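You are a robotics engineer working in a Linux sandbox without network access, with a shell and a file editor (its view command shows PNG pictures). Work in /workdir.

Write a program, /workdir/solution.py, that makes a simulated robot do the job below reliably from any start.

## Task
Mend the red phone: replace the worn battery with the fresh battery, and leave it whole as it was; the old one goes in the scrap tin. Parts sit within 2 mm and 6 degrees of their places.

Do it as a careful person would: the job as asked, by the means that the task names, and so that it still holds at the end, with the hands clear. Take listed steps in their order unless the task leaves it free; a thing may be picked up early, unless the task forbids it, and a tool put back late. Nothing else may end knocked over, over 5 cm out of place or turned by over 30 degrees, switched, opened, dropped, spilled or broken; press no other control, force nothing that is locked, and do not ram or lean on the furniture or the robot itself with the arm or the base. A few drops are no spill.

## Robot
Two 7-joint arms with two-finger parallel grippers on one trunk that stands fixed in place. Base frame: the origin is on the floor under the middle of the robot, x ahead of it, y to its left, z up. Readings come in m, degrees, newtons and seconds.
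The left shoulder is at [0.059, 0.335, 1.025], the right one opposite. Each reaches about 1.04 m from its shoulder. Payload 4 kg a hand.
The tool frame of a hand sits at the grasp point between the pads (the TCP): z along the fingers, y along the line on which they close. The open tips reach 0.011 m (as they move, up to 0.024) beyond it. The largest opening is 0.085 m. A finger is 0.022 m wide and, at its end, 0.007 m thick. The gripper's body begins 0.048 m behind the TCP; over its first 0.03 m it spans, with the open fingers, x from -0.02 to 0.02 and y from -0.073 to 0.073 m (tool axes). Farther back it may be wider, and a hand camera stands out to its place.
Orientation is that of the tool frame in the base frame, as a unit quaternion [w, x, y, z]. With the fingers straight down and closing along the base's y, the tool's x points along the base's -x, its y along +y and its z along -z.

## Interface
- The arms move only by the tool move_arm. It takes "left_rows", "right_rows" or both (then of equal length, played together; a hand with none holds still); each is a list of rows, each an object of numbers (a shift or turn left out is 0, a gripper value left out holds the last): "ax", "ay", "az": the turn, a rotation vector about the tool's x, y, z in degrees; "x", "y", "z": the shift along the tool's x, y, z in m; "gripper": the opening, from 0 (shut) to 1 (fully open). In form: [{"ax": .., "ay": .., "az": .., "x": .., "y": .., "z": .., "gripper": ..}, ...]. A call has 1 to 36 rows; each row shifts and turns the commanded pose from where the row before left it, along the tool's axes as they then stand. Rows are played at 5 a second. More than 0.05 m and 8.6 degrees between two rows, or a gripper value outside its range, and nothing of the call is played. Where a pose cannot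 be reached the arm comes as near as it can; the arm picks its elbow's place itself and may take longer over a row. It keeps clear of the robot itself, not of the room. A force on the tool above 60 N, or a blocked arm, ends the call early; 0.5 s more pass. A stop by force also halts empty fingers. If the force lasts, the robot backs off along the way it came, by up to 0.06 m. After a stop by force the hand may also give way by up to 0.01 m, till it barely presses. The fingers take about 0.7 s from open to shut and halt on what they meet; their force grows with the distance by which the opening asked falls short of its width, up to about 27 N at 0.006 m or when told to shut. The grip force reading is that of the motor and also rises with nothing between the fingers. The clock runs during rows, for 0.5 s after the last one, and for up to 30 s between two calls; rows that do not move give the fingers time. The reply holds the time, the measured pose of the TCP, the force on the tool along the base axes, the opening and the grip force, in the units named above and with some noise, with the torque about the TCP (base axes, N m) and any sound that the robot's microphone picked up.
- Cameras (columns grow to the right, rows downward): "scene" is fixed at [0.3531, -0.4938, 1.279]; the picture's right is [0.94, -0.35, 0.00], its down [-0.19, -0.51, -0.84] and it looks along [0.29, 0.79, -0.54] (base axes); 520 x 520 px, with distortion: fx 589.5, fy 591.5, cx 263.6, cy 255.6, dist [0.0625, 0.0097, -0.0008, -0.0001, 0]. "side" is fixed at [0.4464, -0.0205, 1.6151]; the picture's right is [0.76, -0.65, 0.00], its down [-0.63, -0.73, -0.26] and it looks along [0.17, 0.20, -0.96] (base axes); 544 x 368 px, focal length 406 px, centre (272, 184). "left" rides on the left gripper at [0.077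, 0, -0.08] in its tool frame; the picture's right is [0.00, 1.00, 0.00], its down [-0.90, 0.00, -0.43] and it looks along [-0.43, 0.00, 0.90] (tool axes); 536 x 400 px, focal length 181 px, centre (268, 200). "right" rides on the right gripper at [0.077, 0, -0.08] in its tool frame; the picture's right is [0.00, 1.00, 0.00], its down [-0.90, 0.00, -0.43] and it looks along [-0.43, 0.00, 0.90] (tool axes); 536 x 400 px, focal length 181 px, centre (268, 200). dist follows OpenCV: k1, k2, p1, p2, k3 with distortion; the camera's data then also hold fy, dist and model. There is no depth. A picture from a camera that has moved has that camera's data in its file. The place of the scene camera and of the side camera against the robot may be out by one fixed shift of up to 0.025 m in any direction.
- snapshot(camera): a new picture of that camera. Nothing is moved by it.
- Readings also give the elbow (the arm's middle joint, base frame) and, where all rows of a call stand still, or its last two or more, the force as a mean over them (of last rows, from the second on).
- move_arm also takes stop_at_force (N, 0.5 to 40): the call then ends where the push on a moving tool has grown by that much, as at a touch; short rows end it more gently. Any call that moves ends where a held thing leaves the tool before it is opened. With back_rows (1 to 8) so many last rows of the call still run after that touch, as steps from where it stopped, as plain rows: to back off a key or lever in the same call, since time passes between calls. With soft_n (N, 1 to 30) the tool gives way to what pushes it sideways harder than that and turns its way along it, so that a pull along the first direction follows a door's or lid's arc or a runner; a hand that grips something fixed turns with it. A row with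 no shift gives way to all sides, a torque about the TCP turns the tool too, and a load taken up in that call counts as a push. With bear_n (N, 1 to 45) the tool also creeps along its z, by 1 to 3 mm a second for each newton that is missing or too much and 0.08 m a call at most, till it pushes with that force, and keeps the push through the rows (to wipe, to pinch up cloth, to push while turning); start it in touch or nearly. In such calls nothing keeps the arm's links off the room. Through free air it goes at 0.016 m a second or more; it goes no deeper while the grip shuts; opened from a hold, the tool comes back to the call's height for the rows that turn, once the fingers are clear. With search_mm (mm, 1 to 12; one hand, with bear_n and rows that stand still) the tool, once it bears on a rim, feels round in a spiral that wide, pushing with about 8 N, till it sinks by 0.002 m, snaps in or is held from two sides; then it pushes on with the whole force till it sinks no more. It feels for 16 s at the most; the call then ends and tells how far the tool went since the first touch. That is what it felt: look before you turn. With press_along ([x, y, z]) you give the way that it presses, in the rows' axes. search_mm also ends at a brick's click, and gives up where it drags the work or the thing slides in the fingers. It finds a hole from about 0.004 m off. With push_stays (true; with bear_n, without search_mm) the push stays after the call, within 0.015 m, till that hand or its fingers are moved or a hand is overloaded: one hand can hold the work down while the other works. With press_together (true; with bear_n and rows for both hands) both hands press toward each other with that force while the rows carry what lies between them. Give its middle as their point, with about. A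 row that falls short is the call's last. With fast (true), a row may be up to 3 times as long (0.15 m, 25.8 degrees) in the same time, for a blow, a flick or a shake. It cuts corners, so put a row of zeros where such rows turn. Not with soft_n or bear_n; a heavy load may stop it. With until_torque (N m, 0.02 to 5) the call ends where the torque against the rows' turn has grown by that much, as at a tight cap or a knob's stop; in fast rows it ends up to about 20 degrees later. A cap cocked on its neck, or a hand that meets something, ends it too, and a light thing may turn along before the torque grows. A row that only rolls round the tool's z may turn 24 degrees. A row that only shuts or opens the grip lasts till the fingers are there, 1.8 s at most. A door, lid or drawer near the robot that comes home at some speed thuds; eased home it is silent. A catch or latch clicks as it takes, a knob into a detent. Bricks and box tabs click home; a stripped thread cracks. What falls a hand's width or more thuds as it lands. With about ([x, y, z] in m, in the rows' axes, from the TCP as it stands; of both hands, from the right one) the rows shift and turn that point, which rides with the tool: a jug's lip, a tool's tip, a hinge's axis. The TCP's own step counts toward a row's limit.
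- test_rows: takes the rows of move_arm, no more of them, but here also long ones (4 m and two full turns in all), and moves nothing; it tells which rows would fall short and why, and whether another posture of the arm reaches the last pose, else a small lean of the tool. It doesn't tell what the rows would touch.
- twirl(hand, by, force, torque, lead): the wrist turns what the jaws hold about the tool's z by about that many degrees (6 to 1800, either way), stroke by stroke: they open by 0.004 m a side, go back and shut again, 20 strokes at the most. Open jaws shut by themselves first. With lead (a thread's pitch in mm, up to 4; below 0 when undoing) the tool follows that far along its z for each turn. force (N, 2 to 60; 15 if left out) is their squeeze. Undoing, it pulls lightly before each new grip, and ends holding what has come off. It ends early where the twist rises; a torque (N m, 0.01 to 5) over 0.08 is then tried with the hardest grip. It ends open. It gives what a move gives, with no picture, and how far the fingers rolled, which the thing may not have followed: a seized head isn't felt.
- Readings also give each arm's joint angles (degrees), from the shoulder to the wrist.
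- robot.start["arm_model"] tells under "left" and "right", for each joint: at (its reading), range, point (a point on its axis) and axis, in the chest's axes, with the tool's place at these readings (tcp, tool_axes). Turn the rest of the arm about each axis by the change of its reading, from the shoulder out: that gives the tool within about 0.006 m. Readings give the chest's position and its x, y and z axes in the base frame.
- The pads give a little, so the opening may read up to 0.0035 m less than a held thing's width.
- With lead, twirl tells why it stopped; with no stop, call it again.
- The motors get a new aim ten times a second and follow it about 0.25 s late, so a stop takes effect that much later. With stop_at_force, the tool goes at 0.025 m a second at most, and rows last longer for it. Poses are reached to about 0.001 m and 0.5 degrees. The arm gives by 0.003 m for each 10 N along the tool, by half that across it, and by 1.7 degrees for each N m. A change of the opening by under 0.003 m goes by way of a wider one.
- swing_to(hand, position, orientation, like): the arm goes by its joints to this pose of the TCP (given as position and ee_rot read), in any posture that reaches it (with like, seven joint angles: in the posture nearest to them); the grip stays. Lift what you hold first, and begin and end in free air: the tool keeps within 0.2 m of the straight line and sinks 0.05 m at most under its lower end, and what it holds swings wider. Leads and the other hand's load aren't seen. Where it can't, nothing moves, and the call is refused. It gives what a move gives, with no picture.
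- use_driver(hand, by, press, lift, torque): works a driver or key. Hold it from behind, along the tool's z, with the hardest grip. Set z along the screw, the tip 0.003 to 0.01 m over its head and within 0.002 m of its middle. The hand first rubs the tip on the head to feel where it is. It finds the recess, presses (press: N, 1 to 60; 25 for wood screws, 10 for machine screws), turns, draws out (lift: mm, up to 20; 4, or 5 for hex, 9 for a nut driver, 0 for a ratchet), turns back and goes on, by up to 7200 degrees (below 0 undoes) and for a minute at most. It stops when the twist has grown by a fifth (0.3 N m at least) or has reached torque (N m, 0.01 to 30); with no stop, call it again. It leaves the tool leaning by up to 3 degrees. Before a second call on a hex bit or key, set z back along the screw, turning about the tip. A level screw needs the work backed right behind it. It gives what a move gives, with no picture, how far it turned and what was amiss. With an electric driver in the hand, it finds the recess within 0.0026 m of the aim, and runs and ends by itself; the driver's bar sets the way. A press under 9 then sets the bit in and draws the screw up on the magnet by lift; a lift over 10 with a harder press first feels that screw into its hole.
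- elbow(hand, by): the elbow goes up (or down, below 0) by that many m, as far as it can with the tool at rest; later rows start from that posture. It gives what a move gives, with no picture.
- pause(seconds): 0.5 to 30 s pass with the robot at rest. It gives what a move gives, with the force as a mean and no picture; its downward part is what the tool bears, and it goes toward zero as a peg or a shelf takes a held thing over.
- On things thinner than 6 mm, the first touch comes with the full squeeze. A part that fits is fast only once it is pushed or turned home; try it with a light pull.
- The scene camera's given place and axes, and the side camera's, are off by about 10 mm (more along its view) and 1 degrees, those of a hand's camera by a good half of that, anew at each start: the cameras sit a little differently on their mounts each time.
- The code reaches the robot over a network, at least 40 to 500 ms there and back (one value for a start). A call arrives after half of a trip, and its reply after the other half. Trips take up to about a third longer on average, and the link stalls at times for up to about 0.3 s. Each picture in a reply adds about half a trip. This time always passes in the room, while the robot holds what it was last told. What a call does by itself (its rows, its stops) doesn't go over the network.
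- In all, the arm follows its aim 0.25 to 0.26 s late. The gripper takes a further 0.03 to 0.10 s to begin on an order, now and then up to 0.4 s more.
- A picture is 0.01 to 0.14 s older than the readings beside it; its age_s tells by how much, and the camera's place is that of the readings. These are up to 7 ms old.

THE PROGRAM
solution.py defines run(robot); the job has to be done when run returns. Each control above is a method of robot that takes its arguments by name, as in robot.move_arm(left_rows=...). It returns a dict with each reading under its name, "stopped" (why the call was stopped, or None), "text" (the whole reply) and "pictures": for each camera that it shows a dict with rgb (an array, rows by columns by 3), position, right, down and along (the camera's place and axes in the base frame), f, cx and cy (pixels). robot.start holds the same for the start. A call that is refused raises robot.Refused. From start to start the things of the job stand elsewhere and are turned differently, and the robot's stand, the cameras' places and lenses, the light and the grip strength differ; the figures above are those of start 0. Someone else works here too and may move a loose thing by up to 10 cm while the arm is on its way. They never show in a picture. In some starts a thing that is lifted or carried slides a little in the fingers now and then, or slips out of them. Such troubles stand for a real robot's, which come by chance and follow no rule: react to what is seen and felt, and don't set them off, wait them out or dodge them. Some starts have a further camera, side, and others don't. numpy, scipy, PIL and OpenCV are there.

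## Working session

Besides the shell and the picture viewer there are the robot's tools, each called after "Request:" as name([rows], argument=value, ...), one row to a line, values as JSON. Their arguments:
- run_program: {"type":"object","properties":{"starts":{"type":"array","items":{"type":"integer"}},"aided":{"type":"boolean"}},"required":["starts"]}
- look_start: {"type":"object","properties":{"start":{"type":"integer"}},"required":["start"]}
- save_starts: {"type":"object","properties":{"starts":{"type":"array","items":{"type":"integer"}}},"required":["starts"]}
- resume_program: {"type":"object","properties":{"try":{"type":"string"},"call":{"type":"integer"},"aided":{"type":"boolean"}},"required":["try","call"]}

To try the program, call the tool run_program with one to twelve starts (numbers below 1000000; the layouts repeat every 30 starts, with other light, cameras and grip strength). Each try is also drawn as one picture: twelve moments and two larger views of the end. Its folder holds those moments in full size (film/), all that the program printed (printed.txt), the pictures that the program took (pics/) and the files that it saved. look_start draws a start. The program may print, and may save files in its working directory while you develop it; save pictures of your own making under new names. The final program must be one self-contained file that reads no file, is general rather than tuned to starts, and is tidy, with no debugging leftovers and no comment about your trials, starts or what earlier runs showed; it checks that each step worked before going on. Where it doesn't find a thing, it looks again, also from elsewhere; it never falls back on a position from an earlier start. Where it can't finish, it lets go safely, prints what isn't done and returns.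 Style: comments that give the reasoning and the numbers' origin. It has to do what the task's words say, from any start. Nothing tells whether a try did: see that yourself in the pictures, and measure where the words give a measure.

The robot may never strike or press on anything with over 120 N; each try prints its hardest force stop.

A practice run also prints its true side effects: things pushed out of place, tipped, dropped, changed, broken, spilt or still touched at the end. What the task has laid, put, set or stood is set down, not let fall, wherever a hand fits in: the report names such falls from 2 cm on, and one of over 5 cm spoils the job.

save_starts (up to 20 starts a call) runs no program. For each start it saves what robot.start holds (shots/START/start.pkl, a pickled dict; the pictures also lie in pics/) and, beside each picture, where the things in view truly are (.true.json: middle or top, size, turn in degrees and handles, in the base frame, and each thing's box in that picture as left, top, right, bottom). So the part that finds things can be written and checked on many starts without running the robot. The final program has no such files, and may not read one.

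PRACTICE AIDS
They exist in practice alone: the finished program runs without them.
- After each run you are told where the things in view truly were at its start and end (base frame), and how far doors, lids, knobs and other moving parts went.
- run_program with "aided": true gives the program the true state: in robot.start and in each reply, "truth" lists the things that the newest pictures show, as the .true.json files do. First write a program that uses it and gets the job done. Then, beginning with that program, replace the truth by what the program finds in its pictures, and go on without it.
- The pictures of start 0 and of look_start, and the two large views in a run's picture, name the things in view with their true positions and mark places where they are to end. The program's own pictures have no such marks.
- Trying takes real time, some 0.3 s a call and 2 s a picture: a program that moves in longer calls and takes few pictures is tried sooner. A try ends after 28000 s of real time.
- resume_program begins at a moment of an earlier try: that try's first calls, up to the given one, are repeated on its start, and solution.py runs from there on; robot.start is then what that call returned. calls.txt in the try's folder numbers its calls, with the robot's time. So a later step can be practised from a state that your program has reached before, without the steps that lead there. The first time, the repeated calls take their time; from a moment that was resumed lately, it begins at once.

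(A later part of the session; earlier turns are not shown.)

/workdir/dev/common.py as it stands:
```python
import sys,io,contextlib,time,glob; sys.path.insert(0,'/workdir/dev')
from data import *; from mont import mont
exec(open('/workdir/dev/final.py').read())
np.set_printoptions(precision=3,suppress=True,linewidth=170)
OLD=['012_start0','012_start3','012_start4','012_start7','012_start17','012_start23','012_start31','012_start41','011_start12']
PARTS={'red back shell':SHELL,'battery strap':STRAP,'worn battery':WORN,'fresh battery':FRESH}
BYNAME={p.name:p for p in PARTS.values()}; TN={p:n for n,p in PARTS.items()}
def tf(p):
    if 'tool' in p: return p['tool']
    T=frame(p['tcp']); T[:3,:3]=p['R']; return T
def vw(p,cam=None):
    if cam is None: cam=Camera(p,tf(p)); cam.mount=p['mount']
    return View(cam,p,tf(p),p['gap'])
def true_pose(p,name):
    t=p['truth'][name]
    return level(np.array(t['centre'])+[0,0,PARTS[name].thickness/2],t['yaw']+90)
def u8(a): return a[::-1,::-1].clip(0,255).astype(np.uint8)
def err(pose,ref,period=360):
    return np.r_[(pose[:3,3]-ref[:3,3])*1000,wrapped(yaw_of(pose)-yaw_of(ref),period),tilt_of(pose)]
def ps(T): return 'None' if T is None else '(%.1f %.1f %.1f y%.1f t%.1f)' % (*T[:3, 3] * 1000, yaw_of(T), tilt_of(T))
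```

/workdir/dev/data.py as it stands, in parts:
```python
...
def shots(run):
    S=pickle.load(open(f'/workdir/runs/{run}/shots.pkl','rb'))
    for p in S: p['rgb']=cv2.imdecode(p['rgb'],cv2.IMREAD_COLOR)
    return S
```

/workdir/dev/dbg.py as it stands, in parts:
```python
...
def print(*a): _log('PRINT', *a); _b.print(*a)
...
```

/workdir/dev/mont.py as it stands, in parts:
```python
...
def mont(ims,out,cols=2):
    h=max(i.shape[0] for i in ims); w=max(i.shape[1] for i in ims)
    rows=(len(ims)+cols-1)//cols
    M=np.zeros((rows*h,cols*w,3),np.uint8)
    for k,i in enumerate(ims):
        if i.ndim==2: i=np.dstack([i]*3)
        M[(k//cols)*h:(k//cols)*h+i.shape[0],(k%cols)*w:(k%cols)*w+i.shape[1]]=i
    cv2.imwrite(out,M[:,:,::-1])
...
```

```bash
cd /workdir; cut -c1-190 runs/017_start2/log.txt | sed -n '1,200p' | awk '/put_on fresh/{f=1} f' | head -60; echo ------; cut -c1-190 runs/017_start5/log.txt | head -70
```

```text
 187.2 #98 == put_on fresh battery (0,) elbow max 0.3339
 191.8 #100 search (636.9 -10.2 754.1 y6.5 t0.5)true(636 -9 756.2 y7 t0)
 200.2 #104 locate (636.9 -9.0 755.4 y6.7 t0.0)true(636 -9 756.2 y7 t0)
 212.4 #111 set_gap 45.3 at (636.5 -8.8 773.3 y6.8 t0.2) tips 751.4 F [0.0, 1.1, 0.0]
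 216.3 #114 measure_grip (637.5 -8.4 784.8 y6.7 t0.0) true(637 -8 786.2 y7 t0) hand [-0.4 -0.1 18.1]
 218.5 #116 measure_grip (671.9 101.0 784.5 y-0.0 t0.0) true(671 101 786.2 y0 t0) hand [-0.4 -0.1 18.1]
 220.3 #118 measure_grip (671.0 100.6 776.7 y-0.2 t0.0) true(671 100 778.2 y0 t0) hand [-0.4 -0.1 18. ]
 224.3 #120       move_arm ['stopped in row 9 '] [0.6709, 0.0999, 0.7855] [0.5, -0.4, 0.6] 0.0453
 226.1 #121       move_arm ['heard: pop'] [0.6709, 0.1, 0.7853] [0.2, 0.2, 2.6] 0.0453
 226.1 #121 height_over -0.4 at (671.3 99.9 767.3 y0.3 t0.0) F 2.6
 227.7 #122 set_gap 53.5 at (670.8 100.0 784.4 y0.3 t0.0) tips 764.0 F [-0.4, 0.0, 0.2]
 234.4 #126       move_arm ['heard: snap', 'stopped in row 7 '] [0.6704, 0.0996, 0.7923] [-0.6, 0.8, 0.7] 0.0199
 237.9 #128 press_on 0.4 over, clicks 0
 240.1 #130 see (671.6 99.9 767.0 y0.5 t0.2)true(671 100 768.2 y0 t0)
 240.1 #130 PRINT To put in the fresh battery: the fresh battery did not click home.
 240.1 #130 == put_on fresh battery (1,) elbow max 0.3339
 246.7 #134 locate (671.4 99.9 767.0 y0.5 t0.0)true(671 100 768.2 y0 t0)
 255.9 #139 set_gap 45.1 at (671.5 100.0 785.2 y0.6 t0.0) tips 763.3 F [-1.0, 0.7, 2.3]
 258.3 #140       move_arm ['heard: pop'] [0.672, 0.0998, 0.7952] [0.1, -0.3, -0.8] 0.0451
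 259.7 #142 measure_grip (671.6 100.0 783.5 y0.6 t0.0) true(671 100 785.2 y0 t0) hand [ 0.1 -0.1 18.8]
 261.3 #144 measure_grip (671.1 99.4 784.3 y0.1 t0.0) true(671 99 786.2 y0 t0) hand [ 0.1 -0.1 18.8]
 263.1 #146 measure_grip (670.3 99.4 776.8 y0.1 t0.0) true(670 100 778.2 y0 t0) hand [ 0.1 -0.1 18.8]
 267.2 #148       move_arm ['heard: snap', 'stopped in row 10'] [0.6717, 0.1001, 0.7856] [1.1, -0.6, -1.4] 0.0451
 268.8 #149 set_gap 52.4 at (671.7 100.2 786.0 y0.1 t0.0) tips 765.4 F [-0.2, -0.1, -0.4]
 275.7 #153       move_arm ['stopped in row 7 '] [0.6706, 0.1, 0.7922] [0.1, -0.4, 0.9] 0.02
 279.3 #155 press_on 0.2 over, clicks 1
 281.4 #157 see (671.3 100.0 766.8 y-0.0 t0.5)true(671 100 768.2 y0 t0)
 281.4 #157 == put_on strap (0,) elbow max 0.3339
 288.0 #161 locate (576.6 220.5 744.2 y0.6 t0.0)true(576 221 745.8 y0 t0)
 297.9 #166 set_gap 53.2 at (577.3 220.8 760.6 y0.6 t0.0) tips 740.1 F [-0.3, 0.3, -0.2]
 302.3 #169 measure_grip (576.4 220.7 786.8 y0.4 t0.0) true(576 221 787.8 y0 t0) hand [ 0.9 -0.1 15.9]
 304.9 #171 measure_grip (670.4 98.9 785.7 y0.3 t0.0) true(670 99 786.8 y0 t0) hand [ 1.  -0.1 15.9]
 306.7 #173 measure_grip (671.1 99.9 777.6 y0.2 t0.0) true(671 100 778.8 y0 t0) hand [ 1.  -0.1 16. ]
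 310.4 #175       move_arm ['heard: snap', 'stopped in row 8 '] [0.6722, 0.1001, 0.7842] [-0.1, -0.1, -1.1] 0.0532
 312.2 #176 set_gap 61.0 at (672.2 99.9 785.2 y-0.5 t0.1) tips 766.4 F [-0.4, -0.2, -0.5]
 318.9 #180       move_arm ['stopped in row 6 '] [0.6716, 0.1003, 0.7933] [0.0, 0.0, -0.4] 0.0201
 322.5 #182 press_on 0.6 over, clicks 1
 324.7 #184 see (670.1 99.8 770.2 y-0.2 t2.1)true(671 100 769.8 y-1 t0)
 324.7 #184 == put_on back shell (0,) elbow max 0.3339
 330.6 #188 locate (530.3 99.6 746.8 y89.9 t0.0)true(530 100 747.8 y90 t0)
 340.1 #193 set_gap 58.0 at (530.0 99.3 760.9 y89.8 t0.3) tips 741.4 F [0.6, 0.4, 3.1]
 344.5 #196 measure_grip (529.4 99.7 787.0 y89.9 t0.0) true(530 100 787.8 y90 t0) hand [-0.5 -0.1 14.3]
 348.2 #198 measure_grip (677.9 99.6 786.4 y0.4 t0.0) true(678 100 787.8 y0 t0) hand [-0.2 -0.3 14.2]
 350.0 #200 measure_grip (678.5 99.9 779.3 y-0.1 t0.0) true(678 100 780.8 y0 t0) hand [-0.8 -0.2 14.4]
 354.1 #202       move_arm ['heard: snap', 'stopped in row 9 '] [0.6774, 0.1002, 0.7846] [2.4, -1.2, -1.5] 0.058
 355.7 #203 set_gap 65.9 at (677.4 100.2 784.7 y-0.2 t0.3) tips 767.2 F [-0.1, -0.3, -0.2]
 362.6 #207       move_arm ['stopped in row 7 '] [0.6776, 0.0997, 0.7951] [-0.2, 0.2, 1.1] 0.0204
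 366.2 #209 press_on -0.0 over, clicks 1
 368.6 #211 see (678.0 99.9 770.8 y-0.1 t0.3)true(678 100 771.8 y0 t0)
 368.6 #211 PRINT The phone is mended.
 371.6 #213 end; elbow max 0.3339 cpu 18
------
  27.4 #11       move_arm ['stopped in row 20'] [0.6779, 0.1497, 0.7951] [0.1, -0.3, 1.2] 0.0195
  31.3 #13 press_on -0.4 over, clicks 0
  45.5 #23 measure_camera True (678.2 149.9 770.6 y-0.1 t0.0) bench 0.7396 mount [ 2.6  2.9 -2.3] true(678 150 771.8 y0 t0)
  45.5 #23 == lay_aside back shell (0,) elbow max 0.4788
  54.3 #27 locate_tin (659.7 309.0 743.6 y-10.0 t0.0) {'top': [0.661, 0.31, 0.744], 'yaw': -100.0}
  54.3 #27 spot (532.2 150.2 747.1 y89.9 t0.0)
  62.6 #31 locate (678.3 150.1 770.9 y-0.1 t0.0)true(678 150 771.8 y0 t0)
  72.2 #36 set_gap 57.8 at (679.0 149.8 784.6 y-0.2 t0.5) tips 765.1 F [0.2, -0.8, 0.3]
  74.6 #37       move_arm ['heard: pop'] [0.6785, 0.1504, 0.7942] [-0.9, 0.9, 0.0] 0.0578
  76.0 #39 measure_grip (677.5 150.2 786.2 y-0.2 t0.0) true(677 150 787.8 y0 t0) hand [ 0.8 -0.2 14.2]
  79.8 #41 measure_grip (532.9 149.9 787.5 y90.3 t0.0) true(533 150 788.8 y90 t0) hand [ 0.9 -0.3 14.6]
  82.6 #42       move_arm ['stopped in row 10 (left hand): the held thing left the tool; the commanded pose is now the'] [0.5317, 0.15, 0.7685] [0.5, -0.8, 0.1] 0.0503
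  82.6 #42 PRINT To take off the back shell: the back shell slipped from the fingers.
  84.2 #43 set_gap 66.3 at (531.8 150.0 768.5 y89.7 t0.6) tips 751.1 F [-0.3, -0.1, 0.4]
  86.0 #44 == lay_aside back shell (1,) elbow max 0.4788
  93.3 #48 locate_tin (659.7 309.0 743.6 y-10.0 t0.0) {'top': [0.661, 0.31, 0.744], 'yaw': -100.0}
  93.3 #48 spot (534.5 298.2 747.1 y89.9 t0.0)
 101.4 #52 locate (528.7 149.4 746.7 y89.8 t0.0)true(528 149 747.8 y90 t0)
 111.0 #57 set_gap 58.1 at (528.6 149.6 760.3 y89.7 t0.4) tips 740.8 F [0.2, -0.2, -0.9]
 115.4 #60 measure_grip (529.3 150.0 787.0 y89.6 t0.0) true(529 150 788.8 y90 t0) hand [ 0.2 -0.3 13.9]
 117.7 #62 measure_grip (532.0 296.7 786.0 y90.0 t0.0) true(532 297 787.8 y90 t0) hand [ 0.2 -0.3 13.9]
 122.7 #64       move_arm ['stopped in row 8 '] [0.5342, 0.2986, 0.7603] [-0.2, 0.5, 0.4] 0.0581
 122.7 #64 height_over -0.7 at (534.5 298.3 746.4 y90.0 t0.2) F 0.4
 124.3 #65 set_gap 66.2 at (534.2 298.6 760.4 y90.2 t0.4) tips 743.0 F [-0.5, 0.9, -0.1]
 128.0 #68 see (534.1 298.2 746.6 y90.0 t0.2)true(534 298 747.8 y90 t0)
 128.0 #68 == lay_aside strap (0,) elbow max 0.4788
 135.4 #72 locate_tin (659.7 307.0 743.6 y-10.0 t0.0) {'top': [0.661, 0.31, 0.744], 'yaw': -100.0}
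 135.4 #72 spot (638.3 222.0 745.1 y89.9 t0.0)
 143.6 #76 locate (671.1 149.5 769.0 y0.3 t0.0)true(671 150 769.8 y0 t0)
 152.9 #81 set_gap 52.9 at (671.9 150.0 784.5 y0.2 t0.2) tips 764.0 F [-0.7, -0.5, 0.4]
 155.3 #82       move_arm ['heard: pop'] [0.672, 0.1495, 0.7946] [0.6, 0.7, -0.3] 0.0529
 156.7 #84 measure_grip (671.4 149.5 784.2 y0.1 t0.0) true(671 150 785.8 y0 t0) hand [ 0.4 -0.2 16.2]
 160.4 #86 measure_grip (637.8 221.7 783.7 y89.9 t0.0) true(638 221 784.8 y90 t1) hand [ 0.3 -0.2 17.5]
 165.3 #88       move_arm ['stopped in row 8 '] [0.639, 0.2227, 0.7622] [-0.2, 0.3, 1.0] 0.0529
 165.3 #88 height_over -0.4 at (639.1 222.3 744.7 y89.9 t0.0) F 1.0
 166.9 #89 set_gap 61.2 at (639.0 222.7 762.2 y89.8 t0.4) tips 743.5 F [-0.1, -0.3, -0.2]
 170.8 #92 see (639.2 221.5 746.4 y89.6 t0.3)true(639 222 745.8 y90 t0)
 170.8 #92 == scrap worn battery (0,) elbow max 0.4788
 175.2 #94 locate_tin (659.7 309.0 743.6 y-10.0 t0.0) {'top': [0.661, 0.31, 0.744], 'yaw': -100.0}
 183.2 #98 locate (671.5 150.0 767.3 y-0.1 t0.0)true(671 150 768.2 y0 t0)
 192.5 #103 set_gap 45.2 at (671.9 150.1 785.4 y-0.1 t0.1) tips 763.5 F [-0.2, -0.7, 0.0]
 194.9 #104       move_arm ['heard: pop'] [0.6705, 0.15, 0.7953] [-0.1, 0.1, -1.3] 0.0452
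 196.2 #106 measure_grip (669.9 149.6 783.4 y-0.3 t0.0) true(670 150 784.2 y0 t0) hand [ 0.6 -0.2 18.4]
 199.0 #108 measure_grip (620.7 329.8 784.0 y2.5 t0.0) true(620 330 785.2 y3 t0) hand [ 0.6 -0.1 18.4]
 205.7 #113 locate_tin (663.7 307.0 743.6 y-10.0 t0.0) {'top': [0.661, 0.31, 0.744], 'yaw': -100.0}
 210.4 #115 measure_grip (624.6 328.6 785.4 y2.2 t0.0) true(624 329 786.2 y2 t0) hand [ 0.6 -0.2 18.4]
 212.4 #117       move_arm ['stopped in row 5 (left hand): the held thing left the tool; the commanded pose is now the '] [0.664, 0.3075, 0.8035] [0.7, 0.1, 0.4] 0.0371
 212.4 #117 PRINT To put the worn battery in the scrap tin: the worn battery slipped from the fingers.
 214.0 #118 set_gap 52.9 at (664.0 307.6 803.5 y2.6 t0.3) tips 783.0 F [0.0, 0.0, 0.1]
 214.0 #118 == scrap worn battery (1,) elbow max 0.4788
 217.0 #120 locate_tin (659.7 309.0 743.6 y-10.0 t0.0) {'top': [0.661, 0.309, 0.744], 'yaw': -100.0}
 225.6 #124 search (664.2 299.5 748.0 y-0.4 t3.3)true(663 300 748.2 y-1 t0)
 233.6 #128 locate (663.6 299.9 747.7 y-0.6 t0.0)true(663 300 748.2 y-1 t0)
 233.6 #128 == put_on fresh battery (0,) elbow max 0.4788
 236.5 #130 search (627.2 52.6 754.4 y-4.7 t0.7)true(627 53 756.2 y-4 t0)
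 244.3 #134 locate (627.3 53.3 756.2 y-4.4 t0.0)true(627 53 756.2 y-4 t0)
 253.8 #139 set_gap 45.3 at (626.6 53.2 774.3 y-4.4 t0.2) tips 752.4 F [0.4, -1.0, -0.4]
 257.7 #142 measure_grip (628.3 52.8 783.3 y-4.7 t0.0) true(628 53 784.2 y-4 t0) hand [-1.1 -0.2 18.9]
 259.9 #144 measure_grip (670.5 150.4 784.6 y-0.2 t0.0) true(670 151 786.2 y0 t0) hand [-1.1 -0.2 18.9]
 261.6 #146 measure_grip (671.7 150.7 777.5 y-0.2 t0.0) true(671 151 778.2 y0 t0) hand [-1.1 -0.2 18.9]
 265.6 #148       move_arm ['heard: snap', 'stopped in row 9 '] [0.6706, 0.1501, 0.7858] [2.0, -1.1, -1.2] 0.0453
 267.2 #149 set_gap 52.7 at (670.1 149.9 786.7 y0.1 t0.1) tips 766.1 F [-0.2, 0.8, 0.1]
 274.1 #153       move_arm ['stopped in row 7 '] [0.6708, 0.1503, 0.7922] [0.0, -0.2, 0.4] 0.02
 277.7 #155 press_on 0.2 over, clicks 1
 279.9 #157 see (671.4 149.7 767.2 y-0.1 t0.5)true(671 150 768.2 y0 t0)
 279.9 #157 == put_on strap (0,) elbow max 0.4788
 285.5 #161 locate (638.9 222.1 745.2 y89.2 t0.0)true(639 222 745.8 y90 t0)
 295.0 #166 set_gap 52.7 at (639.6 222.1 761.2 y89.1 t0.2) tips 740.6 F [0.0, 0.1, 2.3]
 299.3 #169 measure_grip (639.9 222.3 784.9 y89.2 t0.0) true(639 221 786.8 y89 t0) hand [-0.4 -0.2 16.9]
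 303.1 #171 measure_grip (670.7 150.4 784.4 y-0.1 t0.0) true(670 151 785.8 y0 t1) hand [-0.2 -0.2 16.7]
```

```bash
cd /workdir; cut -c1-170 runs/017_start6/log.txt | awk '/scrap worn/{f=1} f' | head -90
```

```text
 163.0 #73 == scrap worn battery (0,) elbow max 0.3027
 167.9 #75 locate_tin (697.0 250.9 743.5 y-14.0 t0.0) {'top': [0.699, 0.254, 0.744], 'yaw': -101.0}
 176.8 #79 locate (671.7 100.1 766.9 y-0.3 t0.0)true(671 100 768.2 y0 t0)
 187.3 #84 set_gap 45.1 at (671.1 99.9 785.7 y-0.3 t0.3) tips 763.8 F [-0.6, 0.1, 2.0]
 189.9 #85       move_arm ['heard: pop'] [0.6717, 0.0997, 0.7946] [-0.3, 0.0, -0.9] 0.0451
 191.4 #87 measure_grip (671.5 101.0 785.0 y-0.6 t0.0) true(671 101 786.2 y0 t0) hand [-0.4  0.  18.6]
 194.4 #88       move_arm ['stopped in row 9 (left hand): the held thing left the tool; the commanded pose is now the '] [0.6711, 0.2729, 0.8007] [-0.5, -1.1, -0.4] 0.037
 194.4 #88 PRINT To put the worn battery in the scrap tin: the worn battery slipped from the fingers.
 196.2 #89 set_gap 53.2 at (671.2 273.0 800.9 y-0.1 t0.2) tips 780.4 F [0.1, 0.4, 0.0]
 196.2 #89 == scrap worn battery (1,) elbow max 0.3367
 199.6 #91 locate_tin (697.0 250.9 743.5 y-14.0 t0.0) {'top': [0.698, 0.254, 0.744], 'yaw': -101.0}
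 208.8 #95 search (718.6 262.3 746.6 y-11.3 t2.6)true(717 263 748.2 y-11 t0)
 217.9 #99 locate (718.0 262.6 747.3 y-11.5 t0.0)true(717 263 748.2 y-11 t0)
 217.9 #99 == put_on fresh battery (0,) elbow max 0.3478
 221.2 #101 search (714.4 4.7 756.4 y-11.1 t1.0)true(715 5 756.2 y-11 t0)
 230.8 #105 locate (715.4 4.6 755.6 y-10.8 t0.0)true(715 5 756.2 y-11 t0)
 241.8 #110 set_gap 45.2 at (715.7 4.4 774.9 y-10.6 t3.8) tips 753.0 F [-0.1, -0.3, 0.0]
 246.2 #113 measure_grip (713.8 4.1 783.3 y-11.0 t0.0) true(713 4 784.2 y-11 t0) hand [ 1.6 -0.  19.3]
 248.9 #115 measure_grip (671.3 97.4 783.6 y-0.3 t0.0) true(671 98 785.2 y0 t0) hand [ 1.6 -0.  19.3]
 251.1 #117 measure_grip (671.9 99.3 776.8 y-0.3 t0.0) true(672 99 778.2 y0 t0) hand [ 1.7 -0.  19.3]
 256.0 #119       move_arm ['stopped in row 10'] [0.672, 0.1005, 0.7872] [-0.1, 0.1, 1.0] 0.0452
 258.0 #120       move_arm ['heard: snap'] [0.6716, 0.1001, 0.7864] [0.4, -2.2, -0.5] 0.0452
 259.8 #121 set_gap 52.9 at (671.6 101.0 786.4 y0.1 t3.8) tips 765.9 F [-0.6, 0.6, -0.6]
 267.3 #125       move_arm ['stopped in row 6 '] [0.6718, 0.1002, 0.792] [-0.3, 0.2, -0.1] 0.0202
 271.3 #127 press_on 0.1 over, clicks 1
 273.8 #129 see (671.2 100.0 767.5 y-0.4 t1.2)true(671 100 768.2 y0 t0)
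 273.8 #129 == put_on strap (0,) elbow max 0.3478
 280.5 #133 locate (647.5 169.9 745.6 y89.3 t0.0)true(648 170 745.8 y90 t0)
 291.5 #138 set_gap 52.8 at (647.8 170.3 760.8 y89.4 t0.1) tips 740.2 F [1.4, 0.6, 0.2]
 296.0 #141 measure_grip (649.6 170.4 784.0 y89.1 t0.0) true(649 170 784.8 y89 t0) hand [-0.7  0.  16.1]
 300.3 #143 measure_grip (670.4 99.5 785.1 y0.4 t0.0) true(670 100 785.8 y0 t0) hand [-0.7 -0.1 16. ]
 302.6 #145 measure_grip (670.6 100.5 777.2 y-0.3 t0.0) true(671 101 777.8 y0 t0) hand [-0.6 -0.  16. ]
 307.1 #147       move_arm ['heard: snap', 'stopped in row 8 '] [0.6704, 0.1001, 0.7842] [-1.3, 1.3, -1.5] 0.0528
 308.9 #148 set_gap 61.0 at (671.0 99.5 784.9 y-0.2 t0.2) tips 766.1 F [-0.4, 0.2, 1.1]
 316.4 #152       move_arm ['stopped in row 6 '] [0.6722, 0.1002, 0.7936] [0.9, -0.6, 0.5] 0.0199
 320.3 #154 press_on 0.6 over, clicks 1
 322.7 #156 see (669.2 100.1 771.5 y-0.6 t2.2)true(671 100 769.8 y0 t0)
 322.7 #156 PRINT To put on the strap: the strap sits askew.
 322.7 #156 == put_on strap (1,) elbow max 0.3478
 330.3 #160 locate (671.1 99.9 768.2 y0.3 t0.0)true(671 100 769.8 y0 t0)
 348.1 #169 set_gap 53.2 at (670.7 100.0 784.2 y0.3 t0.2) tips 763.7 F [0.2, -0.4, -0.6]
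 350.7 #170       move_arm ['heard: pop'] [0.6708, 0.1003, 0.7931] [0.3, -0.9, 1.4] 0.0532
 352.3 #172 measure_grip (670.4 99.5 786.9 y-0.1 t0.0) true(670 99 787.8 y0 t0) hand [-0.5 -0.  15.7]
 354.3 #174 measure_grip (670.1 100.2 785.5 y-0.4 t0.0) true(670 100 786.8 y0 t0) hand [-0.5 -0.  15.7]
 356.6 #176 measure_grip (671.5 99.7 777.9 y-0.3 t0.0) true(671 100 778.8 y0 t0) hand [-0.5 -0.1 15.7]
 361.2 #178       move_arm ['heard: snap', 'stopped in row 9 '] [0.6711, 0.1001, 0.7842] [-2.6, -1.0, -0.2] 0.0532
 363.0 #179 set_gap 61.0 at (671.7 101.1 784.7 y0.2 t0.2) tips 765.9 F [0.6, -0.2, 0.0]
 370.6 #183       move_arm ['stopped in row 7 '] [0.6713, 0.1013, 0.7936] [-0.9, -0.2, 0.4] 0.0204
 374.5 #185 press_on 0.7 over, clicks 1
 376.9 #187 see (669.3 100.0 770.9 y-0.7 t4.0)true(671 100 769.8 y0 t0)
 376.9 #187 PRINT To put on the strap: the strap sits askew.
 376.9 #187 == put_on strap (2,) elbow max 0.3478
 384.3 #191 locate (670.8 99.5 769.3 y0.1 t2.5)true(671 100 769.8 y0 t0)
 395.4 #196 set_gap 53.2 at (674.3 100.2 785.4 y0.3 t2.4) tips 764.9 F [0.2, -0.3, -0.3]
 398.0 #197       move_arm ['heard: pop'] [0.6741, 0.0993, 0.7958] [-0.1, -0.5, -0.5] 0.0532
 399.6 #199 measure_grip (670.5 98.3 784.5 y-0.0 t0.0) true(671 98 785.8 y0 t0) hand [ 2.6 -0.  17.1]
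 401.6 #201 measure_grip (671.5 99.7 785.8 y0.2 t0.0) true(671 100 786.8 y0 t0) hand [ 2.6 -0.  16.9]
 403.9 #203 measure_grip (671.7 100.3 778.5 y-0.6 t0.0) true(672 100 778.8 y-1 t0) hand [ 2.6  0.  17. ]
 408.3 #205       move_arm ['heard: snap', 'stopped in row 8 '] [0.6744, 0.1, 0.7853] [-0.3, 0.2, 0.8] 0.0532
 410.1 #206 set_gap 61.3 at (674.4 100.0 785.3 y0.3 t2.4) tips 766.6 F [-0.3, -0.6, 0.0]
 417.6 #210       move_arm ['stopped in row 6 '] [0.6718, 0.1001, 0.7936] [-0.1, 0.6, 0.3] 0.0198
 421.5 #212 press_on 0.7 over, clicks 1
 423.9 #214 see (669.6 100.0 771.2 y-0.8 t3.4)true(671 100 769.8 y0 t0)
 423.9 #214 == put_on back shell (0,) elbow max 0.3478
 431.4 #218 locate (578.9 2.8 746.8 y-0.3 t0.0)true(579 2 747.8 y0 t0)
 442.1 #223 set_gap 58.0 at (578.1 2.5 760.4 y-0.2 t0.4) tips 740.9 F [0.4, 0.6, 0.8]
 446.9 #226 measure_grip (580.7 1.0 787.0 y-0.4 t0.0) true(580 1 788.8 y0 t0) hand [-0.5 -0.  14.4]
 449.8 #228 measure_grip (678.8 99.8 787.4 y-0.2 t0.0) true(678 100 788.8 y0 t0) hand [-0.6  0.  14.1]
 452.0 #230 measure_grip (678.5 99.3 780.5 y-0.4 t0.0) true(679 99 781.8 y0 t0) hand [ 0.1 -0.1 13.5]
 456.6 #232       move_arm ['heard: snap', 'stopped in row 9 '] [0.6777, 0.0999, 0.7838] [-0.5, -1.1, -2.2] 0.058
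 458.4 #233 set_gap 66.3 at (678.5 100.3 785.0 y-0.2 t0.4) tips 767.6 F [-0.2, 0.4, 0.2]
 466.0 #237       move_arm ['stopped in row 6 '] [0.6782, 0.1007, 0.795] [0.1, -0.6, 0.8] 0.02
 469.9 #239 press_on 0.0 over, clicks 1
 472.3 #241 see (677.9 99.9 771.1 y-0.4 t0.9)true(678 100 771.8 y0 t0)
 472.3 #241 PRINT The phone is mended.
 475.8 #243 end; elbow max 0.3478 cpu 21
```

```bash
cd /workdir; cut -c1-170 runs/017_start7/log.txt | awk '/put_on fresh/{f=1} f' | head -110
```

```text
 207.5 #99 == put_on fresh battery (0,) elbow max 0.393
 212.3 #101 search (631.1 104.8 755.8 y-10.0 t1.8)true(630 104 756.2 y-9 t0)
 221.0 #105 locate (630.3 104.4 755.4 y-9.1 t0.0)true(630 104 756.2 y-9 t0)
 231.3 #110 set_gap 45.0 at (631.0 104.7 773.7 y-9.1 t0.1) tips 751.8 F [0.3, 0.2, -0.1]
 235.6 #113 measure_grip (630.4 105.0 784.0 y-8.9 t0.0) true(630 105 785.2 y-9 t0) hand [ 0.3  0.4 18.2]
 238.1 #115 measure_grip (671.7 201.5 784.2 y0.3 t0.0) true(671 201 785.2 y0 t0) hand [ 0.3  0.4 18.1]
 240.3 #117 measure_grip (671.1 200.0 776.9 y0.2 t0.0) true(671 200 778.2 y0 t0) hand [ 0.4  0.4 18.1]
 244.6 #119       move_arm ['stopped in row 8 '] [0.6712, 0.1998, 0.7855] [-0.1, 0.1, 0.0] 0.045
 246.6 #120 height_over 0.6 at (671.3 199.9 767.9 y0.2 t0.0) F 3.2
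 248.3 #121       move_arm ['heard: pop'] [0.6713, 0.1995, 0.7848] [0.1, -0.5, 0.0] 0.0527
 248.3 #121 set_gap 52.7 at (671.3 199.5 784.8 y0.1 t0.0) tips 764.2 F [0.1, -0.5, 0.0]
 255.6 #125       move_arm ['heard: snap', 'stopped in row 6 '] [0.6716, 0.1995, 0.7923] [0.0, -0.3, 1.8] 0.0201
 259.5 #127 press_on 0.7 over, clicks 0
 261.8 #129 see (671.2 200.3 767.5 y0.0 t1.8)true(671 200 768.2 y0 t0)
 261.8 #129 PRINT To put in the fresh battery: the fresh battery did not click home.
 261.8 #129 == put_on fresh battery (1,) elbow max 0.393
 269.1 #133 locate (671.1 200.2 767.3 y0.3 t0.0)true(671 200 768.2 y0 t0)
 279.2 #138 set_gap 45.3 at (671.3 199.8 785.5 y0.3 t0.4) tips 763.6 F [0.6, 0.9, 2.9]
 281.7 #139       move_arm ['heard: pop'] [0.6706, 0.1997, 0.7952] [0.0, 0.4, -0.5] 0.0453
 283.3 #141 measure_grip (670.0 200.5 781.7 y0.3 t0.0) true(670 200 782.2 y0 t1) hand [ 0.2  0.4 20.1]
 286.8 #144 measure_grip (671.6 200.0 784.4 y0.4 t0.0) true(671 200 786.2 y0 t1) hand [ 0.2  0.4 20.2]
 288.9 #146 measure_grip (671.2 199.0 777.0 y0.3 t0.0) true(671 199 778.2 y0 t1) hand [ 0.2  0.4 20.2]
 293.2 #148       move_arm ['heard: snap', 'stopped in row 8 '] [0.6714, 0.1999, 0.7873] [2.1, -1.5, -2.1] 0.0453
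 294.9 #149 set_gap 52.8 at (671.5 200.0 787.8 y0.3 t0.6) tips 767.2 F [0.2, 0.4, -1.1]
 302.2 #153       move_arm ['stopped in row 6 '] [0.6712, 0.2001, 0.7926] [0.7, 0.3, 0.3] 0.0199
 306.2 #155 press_on 0.6 over, clicks 1
 308.5 #157 see (670.9 200.2 767.7 y0.5 t1.6)true(671 200 768.2 y0 t0)
 308.5 #157 == put_on strap (0,) elbow max 0.393
 315.8 #161 locate (550.5 99.6 745.2 y-0.3 t0.0)true(551 99 745.8 y0 t0)
 326.8 #166 set_gap 53.1 at (550.0 99.4 761.1 y-0.5 t0.3) tips 740.6 F [0.2, 1.2, -0.6]
 331.3 #169 measure_grip (552.0 99.0 783.6 y-0.3 t0.0) true(552 99 784.8 y0 t0) hand [-1.2  0.3 17. ]
 334.2 #171 measure_grip (670.2 200.9 784.5 y0.1 t2.8) true(670 200 785.8 y0 t0) hand [-1.1  0.4 17. ]
 336.4 #173 measure_grip (670.2 200.4 777.2 y0.0 t0.0) true(670 200 778.8 y0 t3) hand [-1.1  0.4 17.1]
 340.9 #175       move_arm ['heard: snap', 'stopped in row 9 '] [0.6715, 0.1992, 0.7851] [-1.6, 1.1, 0.7] 0.0531
 342.7 #176 set_gap 61.2 at (671.7 198.9 785.2 y0.8 t2.5) tips 766.5 F [1.0, 0.5, 0.3]
 350.1 #180       move_arm ['stopped in row 7 '] [0.6715, 0.1999, 0.7936] [-0.6, -0.1, 0.2] 0.0201
 354.0 #182 press_on 0.9 over, clicks 1
 356.5 #184 see (669.2 200.4 771.7 y1.1 t1.9)true(671 200 769.8 y1 t0)
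 356.5 #184 PRINT To put on the strap: the strap did not click home.
 356.5 #184 == put_on strap (1,) elbow max 0.393
 363.8 #188 locate (670.6 199.9 768.6 y1.6 t0.0)true(671 200 769.8 y1 t0)
 377.8 #195 set_gap 53.2 at (670.9 199.9 784.9 y1.5 t0.3) tips 764.4 F [-0.1, -0.4, -0.1]
 380.4 #196       move_arm ['heard: pop'] [0.6703, 0.1999, 0.7946] [0.7, 1.0, 0.4] 0.0532
 381.9 #198 measure_grip (670.7 199.4 784.0 y1.5 t2.6) true(670 199 785.8 y1 t0) hand [-0.3  0.4 17.1]
 383.9 #200 measure_grip (671.0 200.3 784.8 y0.4 t0.0) true(671 200 786.8 y0 t2) hand [-0.3  0.4 17.1]
 386.1 #202 measure_grip (671.4 200.0 777.3 y0.3 t0.0) true(671 200 778.8 y0 t2) hand [-0.3  0.4 17.2]
 390.7 #204       move_arm ['heard: snap', 'stopped in row 10'] [0.6719, 0.1999, 0.7851] [-0.1, 0.5, 0.1] 0.0532
 392.5 #205 set_gap 61.2 at (671.8 199.9 785.0 y0.2 t2.4) tips 766.3 F [-0.4, 0.0, -0.3]
 399.9 #209       move_arm ['stopped in row 6 '] [0.6709, 0.1997, 0.7935] [0.0, 0.2, -0.2] 0.0199
 403.8 #211 press_on 0.8 over, clicks 1
 406.1 #213 see (669.5 200.7 771.4 y-0.4 t2.3)true(671 200 769.8 y0 t0)
 406.1 #213 PRINT To put on the strap: the strap did not click home.
 406.1 #213 == put_on strap (2,) elbow max 0.393
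 413.3 #217 locate (670.5 199.8 768.9 y0.5 t0.0)true(671 200 769.8 y0 t0)
 424.2 #222 set_gap 53.3 at (674.2 199.9 785.0 y0.3 t0.4) tips 764.5 F [0.2, -0.2, 0.8]
 426.7 #223       move_arm ['heard: pop'] [0.6741, 0.2, 0.7948] [-0.2, -0.1, -0.4] 0.0533
 428.3 #225 measure_grip (671.0 199.7 783.2 y0.4 t2.7) true(671 199 784.8 y0 t0) hand [ 3.   0.3 17.1]
 431.8 #228 measure_grip (671.8 199.8 783.9 y1.0 t0.0) true(671 200 785.8 y0 t3) hand [ 2.8  0.3 17.3]
 433.9 #230 measure_grip (670.9 200.8 777.9 y0.4 t0.0) true(670 201 779.8 y-1 t3) hand [ 2.9  0.3 17.2]
 438.7 #232       move_arm ['heard: snap', 'stopped in row 10'] [0.6752, 0.1999, 0.7851] [0.4, 0.0, -0.2] 0.0533
 440.4 #233 set_gap 61.2 at (675.2 199.9 785.1 y-0.5 t2.8) tips 766.4 F [0.8, 0.8, 0.0]
 447.9 #237       move_arm ['stopped in row 6 '] [0.6713, 0.2003, 0.7934] [0.2, -0.2, -0.2] 0.0199
 451.8 #239 press_on 0.7 over, clicks 1
 454.1 #241 see (669.3 200.4 771.4 y-1.0 t2.8)true(671 200 769.8 y-1 t0)
 454.1 #241 == put_on back shell (0,) elbow max 0.393
 460.7 #245 locate (531.7 221.7 746.1 y90.3 t0.0)true(532 221 747.8 y90 t0)
 474.8 #252 set_gap 58.2 at (531.3 221.6 759.5 y90.3 t0.1) tips 740.1 F [0.9, 0.0, 0.7]
 479.5 #255 measure_grip (531.5 221.7 786.3 y90.6 t0.0) true(532 221 787.8 y90 t0) hand [-0.2  0.3 14. ]
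 483.6 #257 measure_grip (677.1 198.9 787.8 y0.4 t0.0) true(678 199 789.8 y0 t0) hand [ 0.7  0.3 13.5]
 485.9 #259 measure_grip (678.3 199.6 779.3 y0.2 t0.0) true(678 199 780.8 y0 t0) hand [ 0.6  0.3 13. ]
 490.4 #261       move_arm ['heard: snap', 'stopped in row 8 '] [0.6785, 0.2001, 0.783] [-0.6, 0.3, -1.8] 0.0582
 492.1 #262 set_gap 66.0 at (679.0 199.9 784.3 y0.1 t0.4) tips 766.8 F [0.6, 0.8, -0.3]
 499.5 #266       move_arm ['stopped in row 6 '] [0.6784, 0.2002, 0.7947] [0.1, 0.0, 0.1] 0.0203
 503.4 #268 press_on 0.1 over, clicks 1
 505.8 #270 see (678.2 200.6 771.5 y0.3 t1.5)true(678 200 771.8 y0 t0)
 505.8 #270 PRINT The phone is mended.
 509.1 #272 end; elbow max 0.393 cpu 21
```

```bash
cd /workdir; cut -c1-170 runs/017_start10/log.txt | awk '/scrap worn/{f=1} /put_on fresh/{f=0} f' | head -70; echo -----; cut -c1-170 runs/017_start10/log.txt | awk '/put_on back/{f=1} f'; cat dev/data.py dev/mont.py
```

```text
 137.8 #73 == scrap worn battery (0,) elbow max 0.4157
 142.2 #75 locate_tin (668.1 268.7 743.5 y-30.0 t0.0) {'top': [0.67, 0.27, 0.744], 'yaw': -120.0}
 150.7 #79 locate (671.3 100.0 767.5 y0.0 t0.0)true(671 100 768.2 y0 t0)
 160.2 #84 set_gap 45.3 at (670.8 100.0 785.9 y0.1 t0.1) tips 764.0 F [-0.9, -0.6, -0.6]
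 162.6 #85       move_arm ['heard: pop'] [0.6718, 0.0997, 0.7956] [0.2, -0.6, 0.3] 0.0453
 164.0 #87 measure_grip (671.7 100.1 783.8 y-0.1 t0.0) true(671 100 784.2 y0 t0) hand [-0.5  0.1 18.7]
 167.0 #89 measure_grip (638.8 326.8 784.3 y-0.2 t0.0) true(638 327 785.2 y0 t0) hand [-0.5  0.1 18.6]
 169.9 #92 locate_tin (678.1 286.7 743.5 y-30.0 t0.0) {'top': [0.67, 0.27, 0.744], 'yaw': -120.0}
 174.0 #94 measure_grip (648.5 346.0 783.4 y0.7 t0.0) true(648 346 784.2 y1 t0) hand [-0.5  0.1 18.6]
 176.3 #97 measure_grip (678.0 286.0 784.6 y0.7 t0.0) true(678 286 785.2 y1 t0) hand [-0.5  0.1 18.6]
 178.0 #98       move_arm ['stopped in row 4 '] [0.6772, 0.2858, 0.7924] [-0.9, 0.1, 0.9] 0.0453
 178.0 #98 height_over 25.8 at (677.7 285.9 773.8 y0.7 t0.0) F 0.9
 182.2 #101 locate_tin (678.1 286.7 743.5 y-30.0 t0.0) {'top': [0.67, 0.27, 0.744], 'yaw': -120.0}
 186.2 #103 measure_grip (648.9 344.3 783.8 y0.2 t0.0) true(648 344 784.2 y0 t0) hand [-0.5  0.1 18.6]
 188.5 #106 measure_grip (679.8 286.4 784.3 y0.2 t0.0) true(679 286 785.2 y0 t0) hand [-0.5  0.1 18.6]
 190.1 #107       move_arm ['stopped in row 4 '] [0.6782, 0.2865, 0.7926] [-1.4, 0.4, 0.5] 0.0453
 190.1 #107 height_over 26.0 at (678.8 286.5 774.0 y0.7 t0.0) F 0.5
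 194.1 #110 locate_tin (678.1 286.7 743.5 y-30.0 t0.0) {'top': [0.67, 0.27, 0.744], 'yaw': -120.0}
 194.1 #110 PRINT To put the worn battery in the scrap tin: the floor of the tin was not felt.
 207.9 #112       move_arm ['stopped in row 20'] [0.5171, 0.2211, 0.7713] [0.7, 0.0, -0.1] 0.0453
 209.5 #113 set_gap 53.4 at (517.0 221.1 771.3 y0.0 t19.9) tips 750.9 F [-1.1, -0.7, 0.2]
 211.3 #114 == scrap worn battery (1,) elbow max 0.4157
 213.7 #116 locate_tin (668.1 268.7 743.5 y-30.0 t0.0) {'top': [0.67, 0.27, 0.744], 'yaw': -120.0}
 221.9 #120 locate (525.4 221.2 743.7 y0.1 t0.0)true(525 221 744.2 y0 t0)
 228.4 #124 locate (525.3 221.3 743.7 y0.1 t0.0)true(525 221 744.2 y0 t0)
 238.1 #129 set_gap 45.1 at (525.5 221.2 761.9 y0.0 t0.1) tips 740.0 F [-1.1, 0.0, 3.7]
 242.6 #132 measure_grip (525.4 221.3 784.4 y0.0 t0.0) true(525 221 785.2 y0 t0) hand [-0.  0. 18.]
 245.2 #134 measure_grip (637.6 327.0 783.6 y0.0 t0.0) true(637 327 784.2 y0 t0) hand [-0.  0. 18.]
 248.1 #137 locate_tin (678.1 286.7 743.5 y-30.0 t0.0) {'top': [0.67, 0.27, 0.744], 'yaw': -120.0}
 252.2 #139 measure_grip (647.6 343.7 784.1 y0.5 t0.0) true(647 344 785.2 y1 t0) hand [-0.1  0.  18. ]
 254.6 #142 measure_grip (678.6 286.0 784.5 y0.5 t0.0) true(678 286 785.2 y1 t0) hand [-0.  0. 18.]
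 256.2 #143       move_arm ['stopped in row 4 '] [0.6786, 0.2868, 0.7919] [-0.4, -0.2, 1.9] 0.0451
 256.2 #143 height_over 25.9 at (678.6 286.7 773.9 y0.5 t0.1) F 1.9
 260.4 #146 locate_tin (678.1 286.7 743.5 y-30.0 t0.0) {'top': [0.67, 0.27, 0.744], 'yaw': -120.0}
 264.7 #148 measure_grip (647.5 345.0 784.1 y0.6 t0.0) true(647 345 784.2 y1 t0) hand [-0.1  0.  18. ]
 267.1 #151 measure_grip (677.9 287.0 784.0 y0.6 t0.0) true(677 287 784.2 y1 t0) hand [-0.1  0.  18. ]
 268.7 #152       move_arm ['stopped in row 4 '] [0.6793, 0.2864, 0.7918] [0.4, -0.7, 0.4] 0.0451
 268.7 #152 height_over 25.8 at (679.4 286.3 773.8 y0.6 t0.0) F 0.4
 272.9 #155 locate_tin (678.1 286.7 743.5 y-30.0 t0.0) {'top': [0.67, 0.27, 0.744], 'yaw': -120.0}
 272.9 #155 PRINT To put the worn battery in the scrap tin: the floor of the tin was not felt.
 286.6 #157       move_arm ['stopped in row 20'] [0.5166, 0.2205, 0.7709] [-0.1, -0.5, 0.2] 0.0451
 288.2 #158 set_gap 53.3 at (516.8 220.7 770.9 y-0.2 t20.0) tips 750.4 F [0.0, -0.7, 0.5]
 290.0 #159 == scrap worn battery (2,) elbow max 0.4276
 292.4 #161 locate_tin (668.1 268.7 743.5 y-30.0 t0.0) {'top': [0.67, 0.27, 0.744], 'yaw': -120.0}
 300.6 #165 locate (524.6 220.4 743.5 y-0.0 t0.0)true(524 220 744.2 y0 t0)
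 307.3 #169 locate (524.7 220.3 744.0 y-0.1 t0.0)true(524 220 744.2 y0 t0)
 317.2 #174 set_gap 45.3 at (536.8 220.8 761.8 y0.1 t0.0) tips 739.9 F [-0.5, -0.4, 0.1]
 321.4 #177 measure_grip (524.4 220.7 782.8 y0.4 t0.0) true(524 221 783.2 y0 t0) hand [12.  0. 18.]
 323.9 #179 measure_grip (625.8 326.0 782.2 y-0.3 t0.0) true(626 326 783.2 y0 t3) hand [12.1  0.  19.6]
 326.8 #182 locate_tin (678.1 286.7 743.5 y-30.0 t0.0) {'top': [0.67, 0.27, 0.744], 'yaw': -120.0}
 330.9 #184 measure_grip (636.5 345.0 784.5 y0.5 t2.6) true(637 345 785.2 y0 t4) hand [12.   0.  19.6]
 333.2 #187 measure_grip (677.4 286.0 782.8 y0.4 t0.0) true(677 286 783.2 y0 t1) hand [12.   0.  19.6]
 334.8 #188       move_arm ['stopped in row 4 '] [0.6916, 0.2862, 0.7924] [0.3, 0.2, -0.1] 0.0453
 334.8 #188 height_over 25.4 at (678.7 286.2 773.3 y0.4 t0.0) F -0.1
 339.0 #191 locate_tin (676.1 282.7 743.5 y-30.0 t0.0) {'top': [0.67, 0.27, 0.744], 'yaw': -120.0}
 343.1 #193 measure_grip (628.7 340.5 784.0 y0.3 t0.0) true(628 340 785.2 y0 t1) hand [12.   0.  19.7]
 346.2 #196 locate_tin (676.1 282.7 743.5 y-30.0 t0.0) {'top': [0.67, 0.27, 0.744], 'yaw': -120.0}
 346.2 #196 PRINT To put the worn battery in the scrap tin: the floor of the tin was not felt.
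 359.4 #198       move_arm ['stopped in row 17'] [0.5171, 0.22, 0.7781] [-0.1, -0.9, -0.1] 0.0453
 361.1 #199 set_gap 53.2 at (517.1 220.0 778.1 y0.1 t20.0) tips 757.6 F [-0.3, 0.6, 0.9]
 362.9 #200 == scrap worn battery (3,) elbow max 0.4383
 365.2 #202 locate_tin (668.1 268.7 743.5 y-30.0 t0.0) {'top': [0.67, 0.27, 0.744], 'yaw': -120.0}
 373.4 #206 locate (514.3 219.6 743.9 y-0.3 t0.0)true(514 220 744.2 y0 t0)
 379.9 #210 locate (514.5 219.7 743.7 y-0.5 t0.0)true(514 220 744.2 y0 t0)
 392.9 #217 set_gap 45.1 at (502.9 219.9 762.2 y-0.5 t0.4) tips 740.3 F [-0.4, -0.7, 2.6]
 397.2 #220 measure_grip (513.7 219.4 784.3 y-0.5 t0.0) true(513 219 785.2 y0 t0) hand [-11.6   0.1  18.2]
 399.8 #222 measure_grip (649.8 326.5 784.1 y-0.0 t0.0) true(649 326 785.2 y0 t0) hand [-11.6   0.1  18.2]
 402.3 #225 measure_grip (667.8 268.8 784.2 y-0.0 t0.0) true(667 269 785.2 y0 t0) hand [-11.6   0.1  18.2]
 407.3 #227       move_arm ['stopped in row 8 '] [0.6563, 0.2688, 0.7661] [0.8, 0.8, 0.2] 0.0451
 407.3 #227 height_over 0.0 at (668.0 269.0 748.0 y-0.0 t0.0) F 0.2
-----
 507.2 #289 == put_on back shell (0,) elbow max 0.4387
 513.1 #293 locate (531.7 111.4 747.0 y90.1 t0.0)true(531 111 747.8 y90 t0)
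 526.3 #300 set_gap 58.1 at (531.7 111.8 761.1 y90.2 t0.0) tips 741.6 F [0.0, 0.4, -0.7]
 530.5 #303 measure_grip (531.2 111.7 786.3 y90.2 t0.0) true(531 112 787.8 y90 t0) hand [ 0.  -0.  14.6]
 533.6 #304       move_arm ['stopped in row 12 (left hand): the held thing left the tool; the commanded pose is now the'] [0.6533, 0.1023, 0.8021] [-0.6, 0.4, 0.4] 0.0502
 533.6 #304 PRINT To put on the back shell: the back shell slipped from the fingers.
 535.2 #305 set_gap 66.0 at (653.3 102.1 801.8 y14.9 t0.3) tips 784.3 F [0.2, 0.0, 0.0]
 535.2 #305 == put_on back shell (1,) elbow max 0.4387
 541.7 #309 locate (644.4 104.4 774.7 y22.4 t4.7)true(645 104 775.8 y22 t3)
 551.2 #314 set_gap 57.8 at (644.2 106.1 788.0 y22.1 t4.4) tips 768.5 F [0.0, -0.5, -0.8]
 555.0 #317 measure_grip (644.6 104.6 789.6 y22.1 t2.6) true(645 104 790.8 y22 t3) hand [ 0.1 -0.1 13.3]
 557.2 #319 measure_grip (677.7 100.2 787.0 y0.2 t0.0) true(678 100 788.8 y0 t0) hand [ 0.  -0.  13.4]
 559.0 #321 measure_grip (678.2 100.1 779.8 y0.3 t0.0) true(678 100 780.8 y0 t0) hand [-0.1 -0.1 13. ]
 563.0 #323       move_arm ['heard: snap', 'stopped in row 9 '] [0.6782, 0.1003, 0.7835] [1.4, -0.9, -2.0] 0.0578
 564.6 #324 set_gap 66.0 at (678.0 100.5 784.6 y-0.4 t1.9) tips 767.1 F [-0.3, 0.3, -0.3]
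 571.8 #328       move_arm ['stopped in row 7 '] [0.6778, 0.1002, 0.795] [0.8, -0.5, 1.1] 0.0201
 575.4 #330 press_on 0.2 over, clicks 1
 577.6 #332 see (677.9 100.1 771.2 y-0.3 t0.6)true(678 100 771.8 y0 t0)
 577.6 #332 PRINT The phone is mended.
 580.6 #334 end; elbow max 0.4387 cpu 41
import pickle,cv2,numpy as np
def shots(run):
    S=pickle.load(open(f'/workdir/runs/{run}/shots.pkl','rb'))
    for p in S: p['rgb']=cv2.imdecode(p['rgb'],cv2.IMREAD_COLOR)
    return S
import sys,pickle,cv2,numpy as np
def load(f):
    if f.endswith('.pkl'): return pickle.load(open(f,'rb'))['rgb']
    return cv2.imread(f)[:,:,::-1]
def mont(ims,out,cols=2):
    h=max(i.shape[0] for i in ims); w=max(i.shape[1] for i in ims)
    rows=(len(ims)+cols-1)//cols
    M=np.zeros((rows*h,cols*w,3),np.uint8)
    for k,i in enumerate(ims):
        if i.ndim==2: i=np.dstack([i]*3)
        M[(k//cols)*h:(k//cols)*h+i.shape[0],(k%cols)*w:(k%cols)*w+i.shape[1]]=i
    cv2.imwrite(out,M[:,:,::-1])
if __name__=='__main__':
    # out scale cols crop(x0,y0,x1,y1|-) files
    out,sc,cols,crop=sys.argv[1],float(sys.argv[2]),int(sys.argv[3]),sys.argv[4]
    ims=[]
    for f in sys.argv[5:]:
        i=load(f)
        if crop!='-':
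            x0,y0,x1,y1=map(int,crop.split(',')); i=i[y0:y1,x0:x1]
        if 'side' not in f and 'scene' not in f and 'film' not in f: i=i[::-1,::-1]
        ims.append(cv2.resize(np.ascontiguousarray(i),None,fx=sc,fy=sc,interpolation=cv2.INTER_CUBIC))
    mont(ims,out,cols)
```

```bash
cd /workdir; cat > dev/s1.py <<'E'
from common import *
S=shots('017_start10')
ims=[]
for p in S:
    if p['n'] in (75,90,92,95,93):
        print(p['n'],p['tag'],ps(p['tool']))
        ims.append(cv2.resize(u8(p['rgb']),None,fx=1.6,fy=1.6,interpolation=cv2.INTER_CUBIC))
mont(ims,'/tmp/a.png',2)
E
python3 dev/s1.py
```

```text
75 scrap/locate_tin/survey/look_from/look/look (517.9 220.0 881.1 y-0.1 t20.0)
90 scrap/look/look (638.3 326.8 802.9 y0.0 t0.1)
92 scrap/locate_tin/survey/look_from/look/look (518.3 220.7 880.0 y-0.0 t19.9)
95 scrap/look/look (648.0 345.9 802.0 y0.8 t0.0)
```

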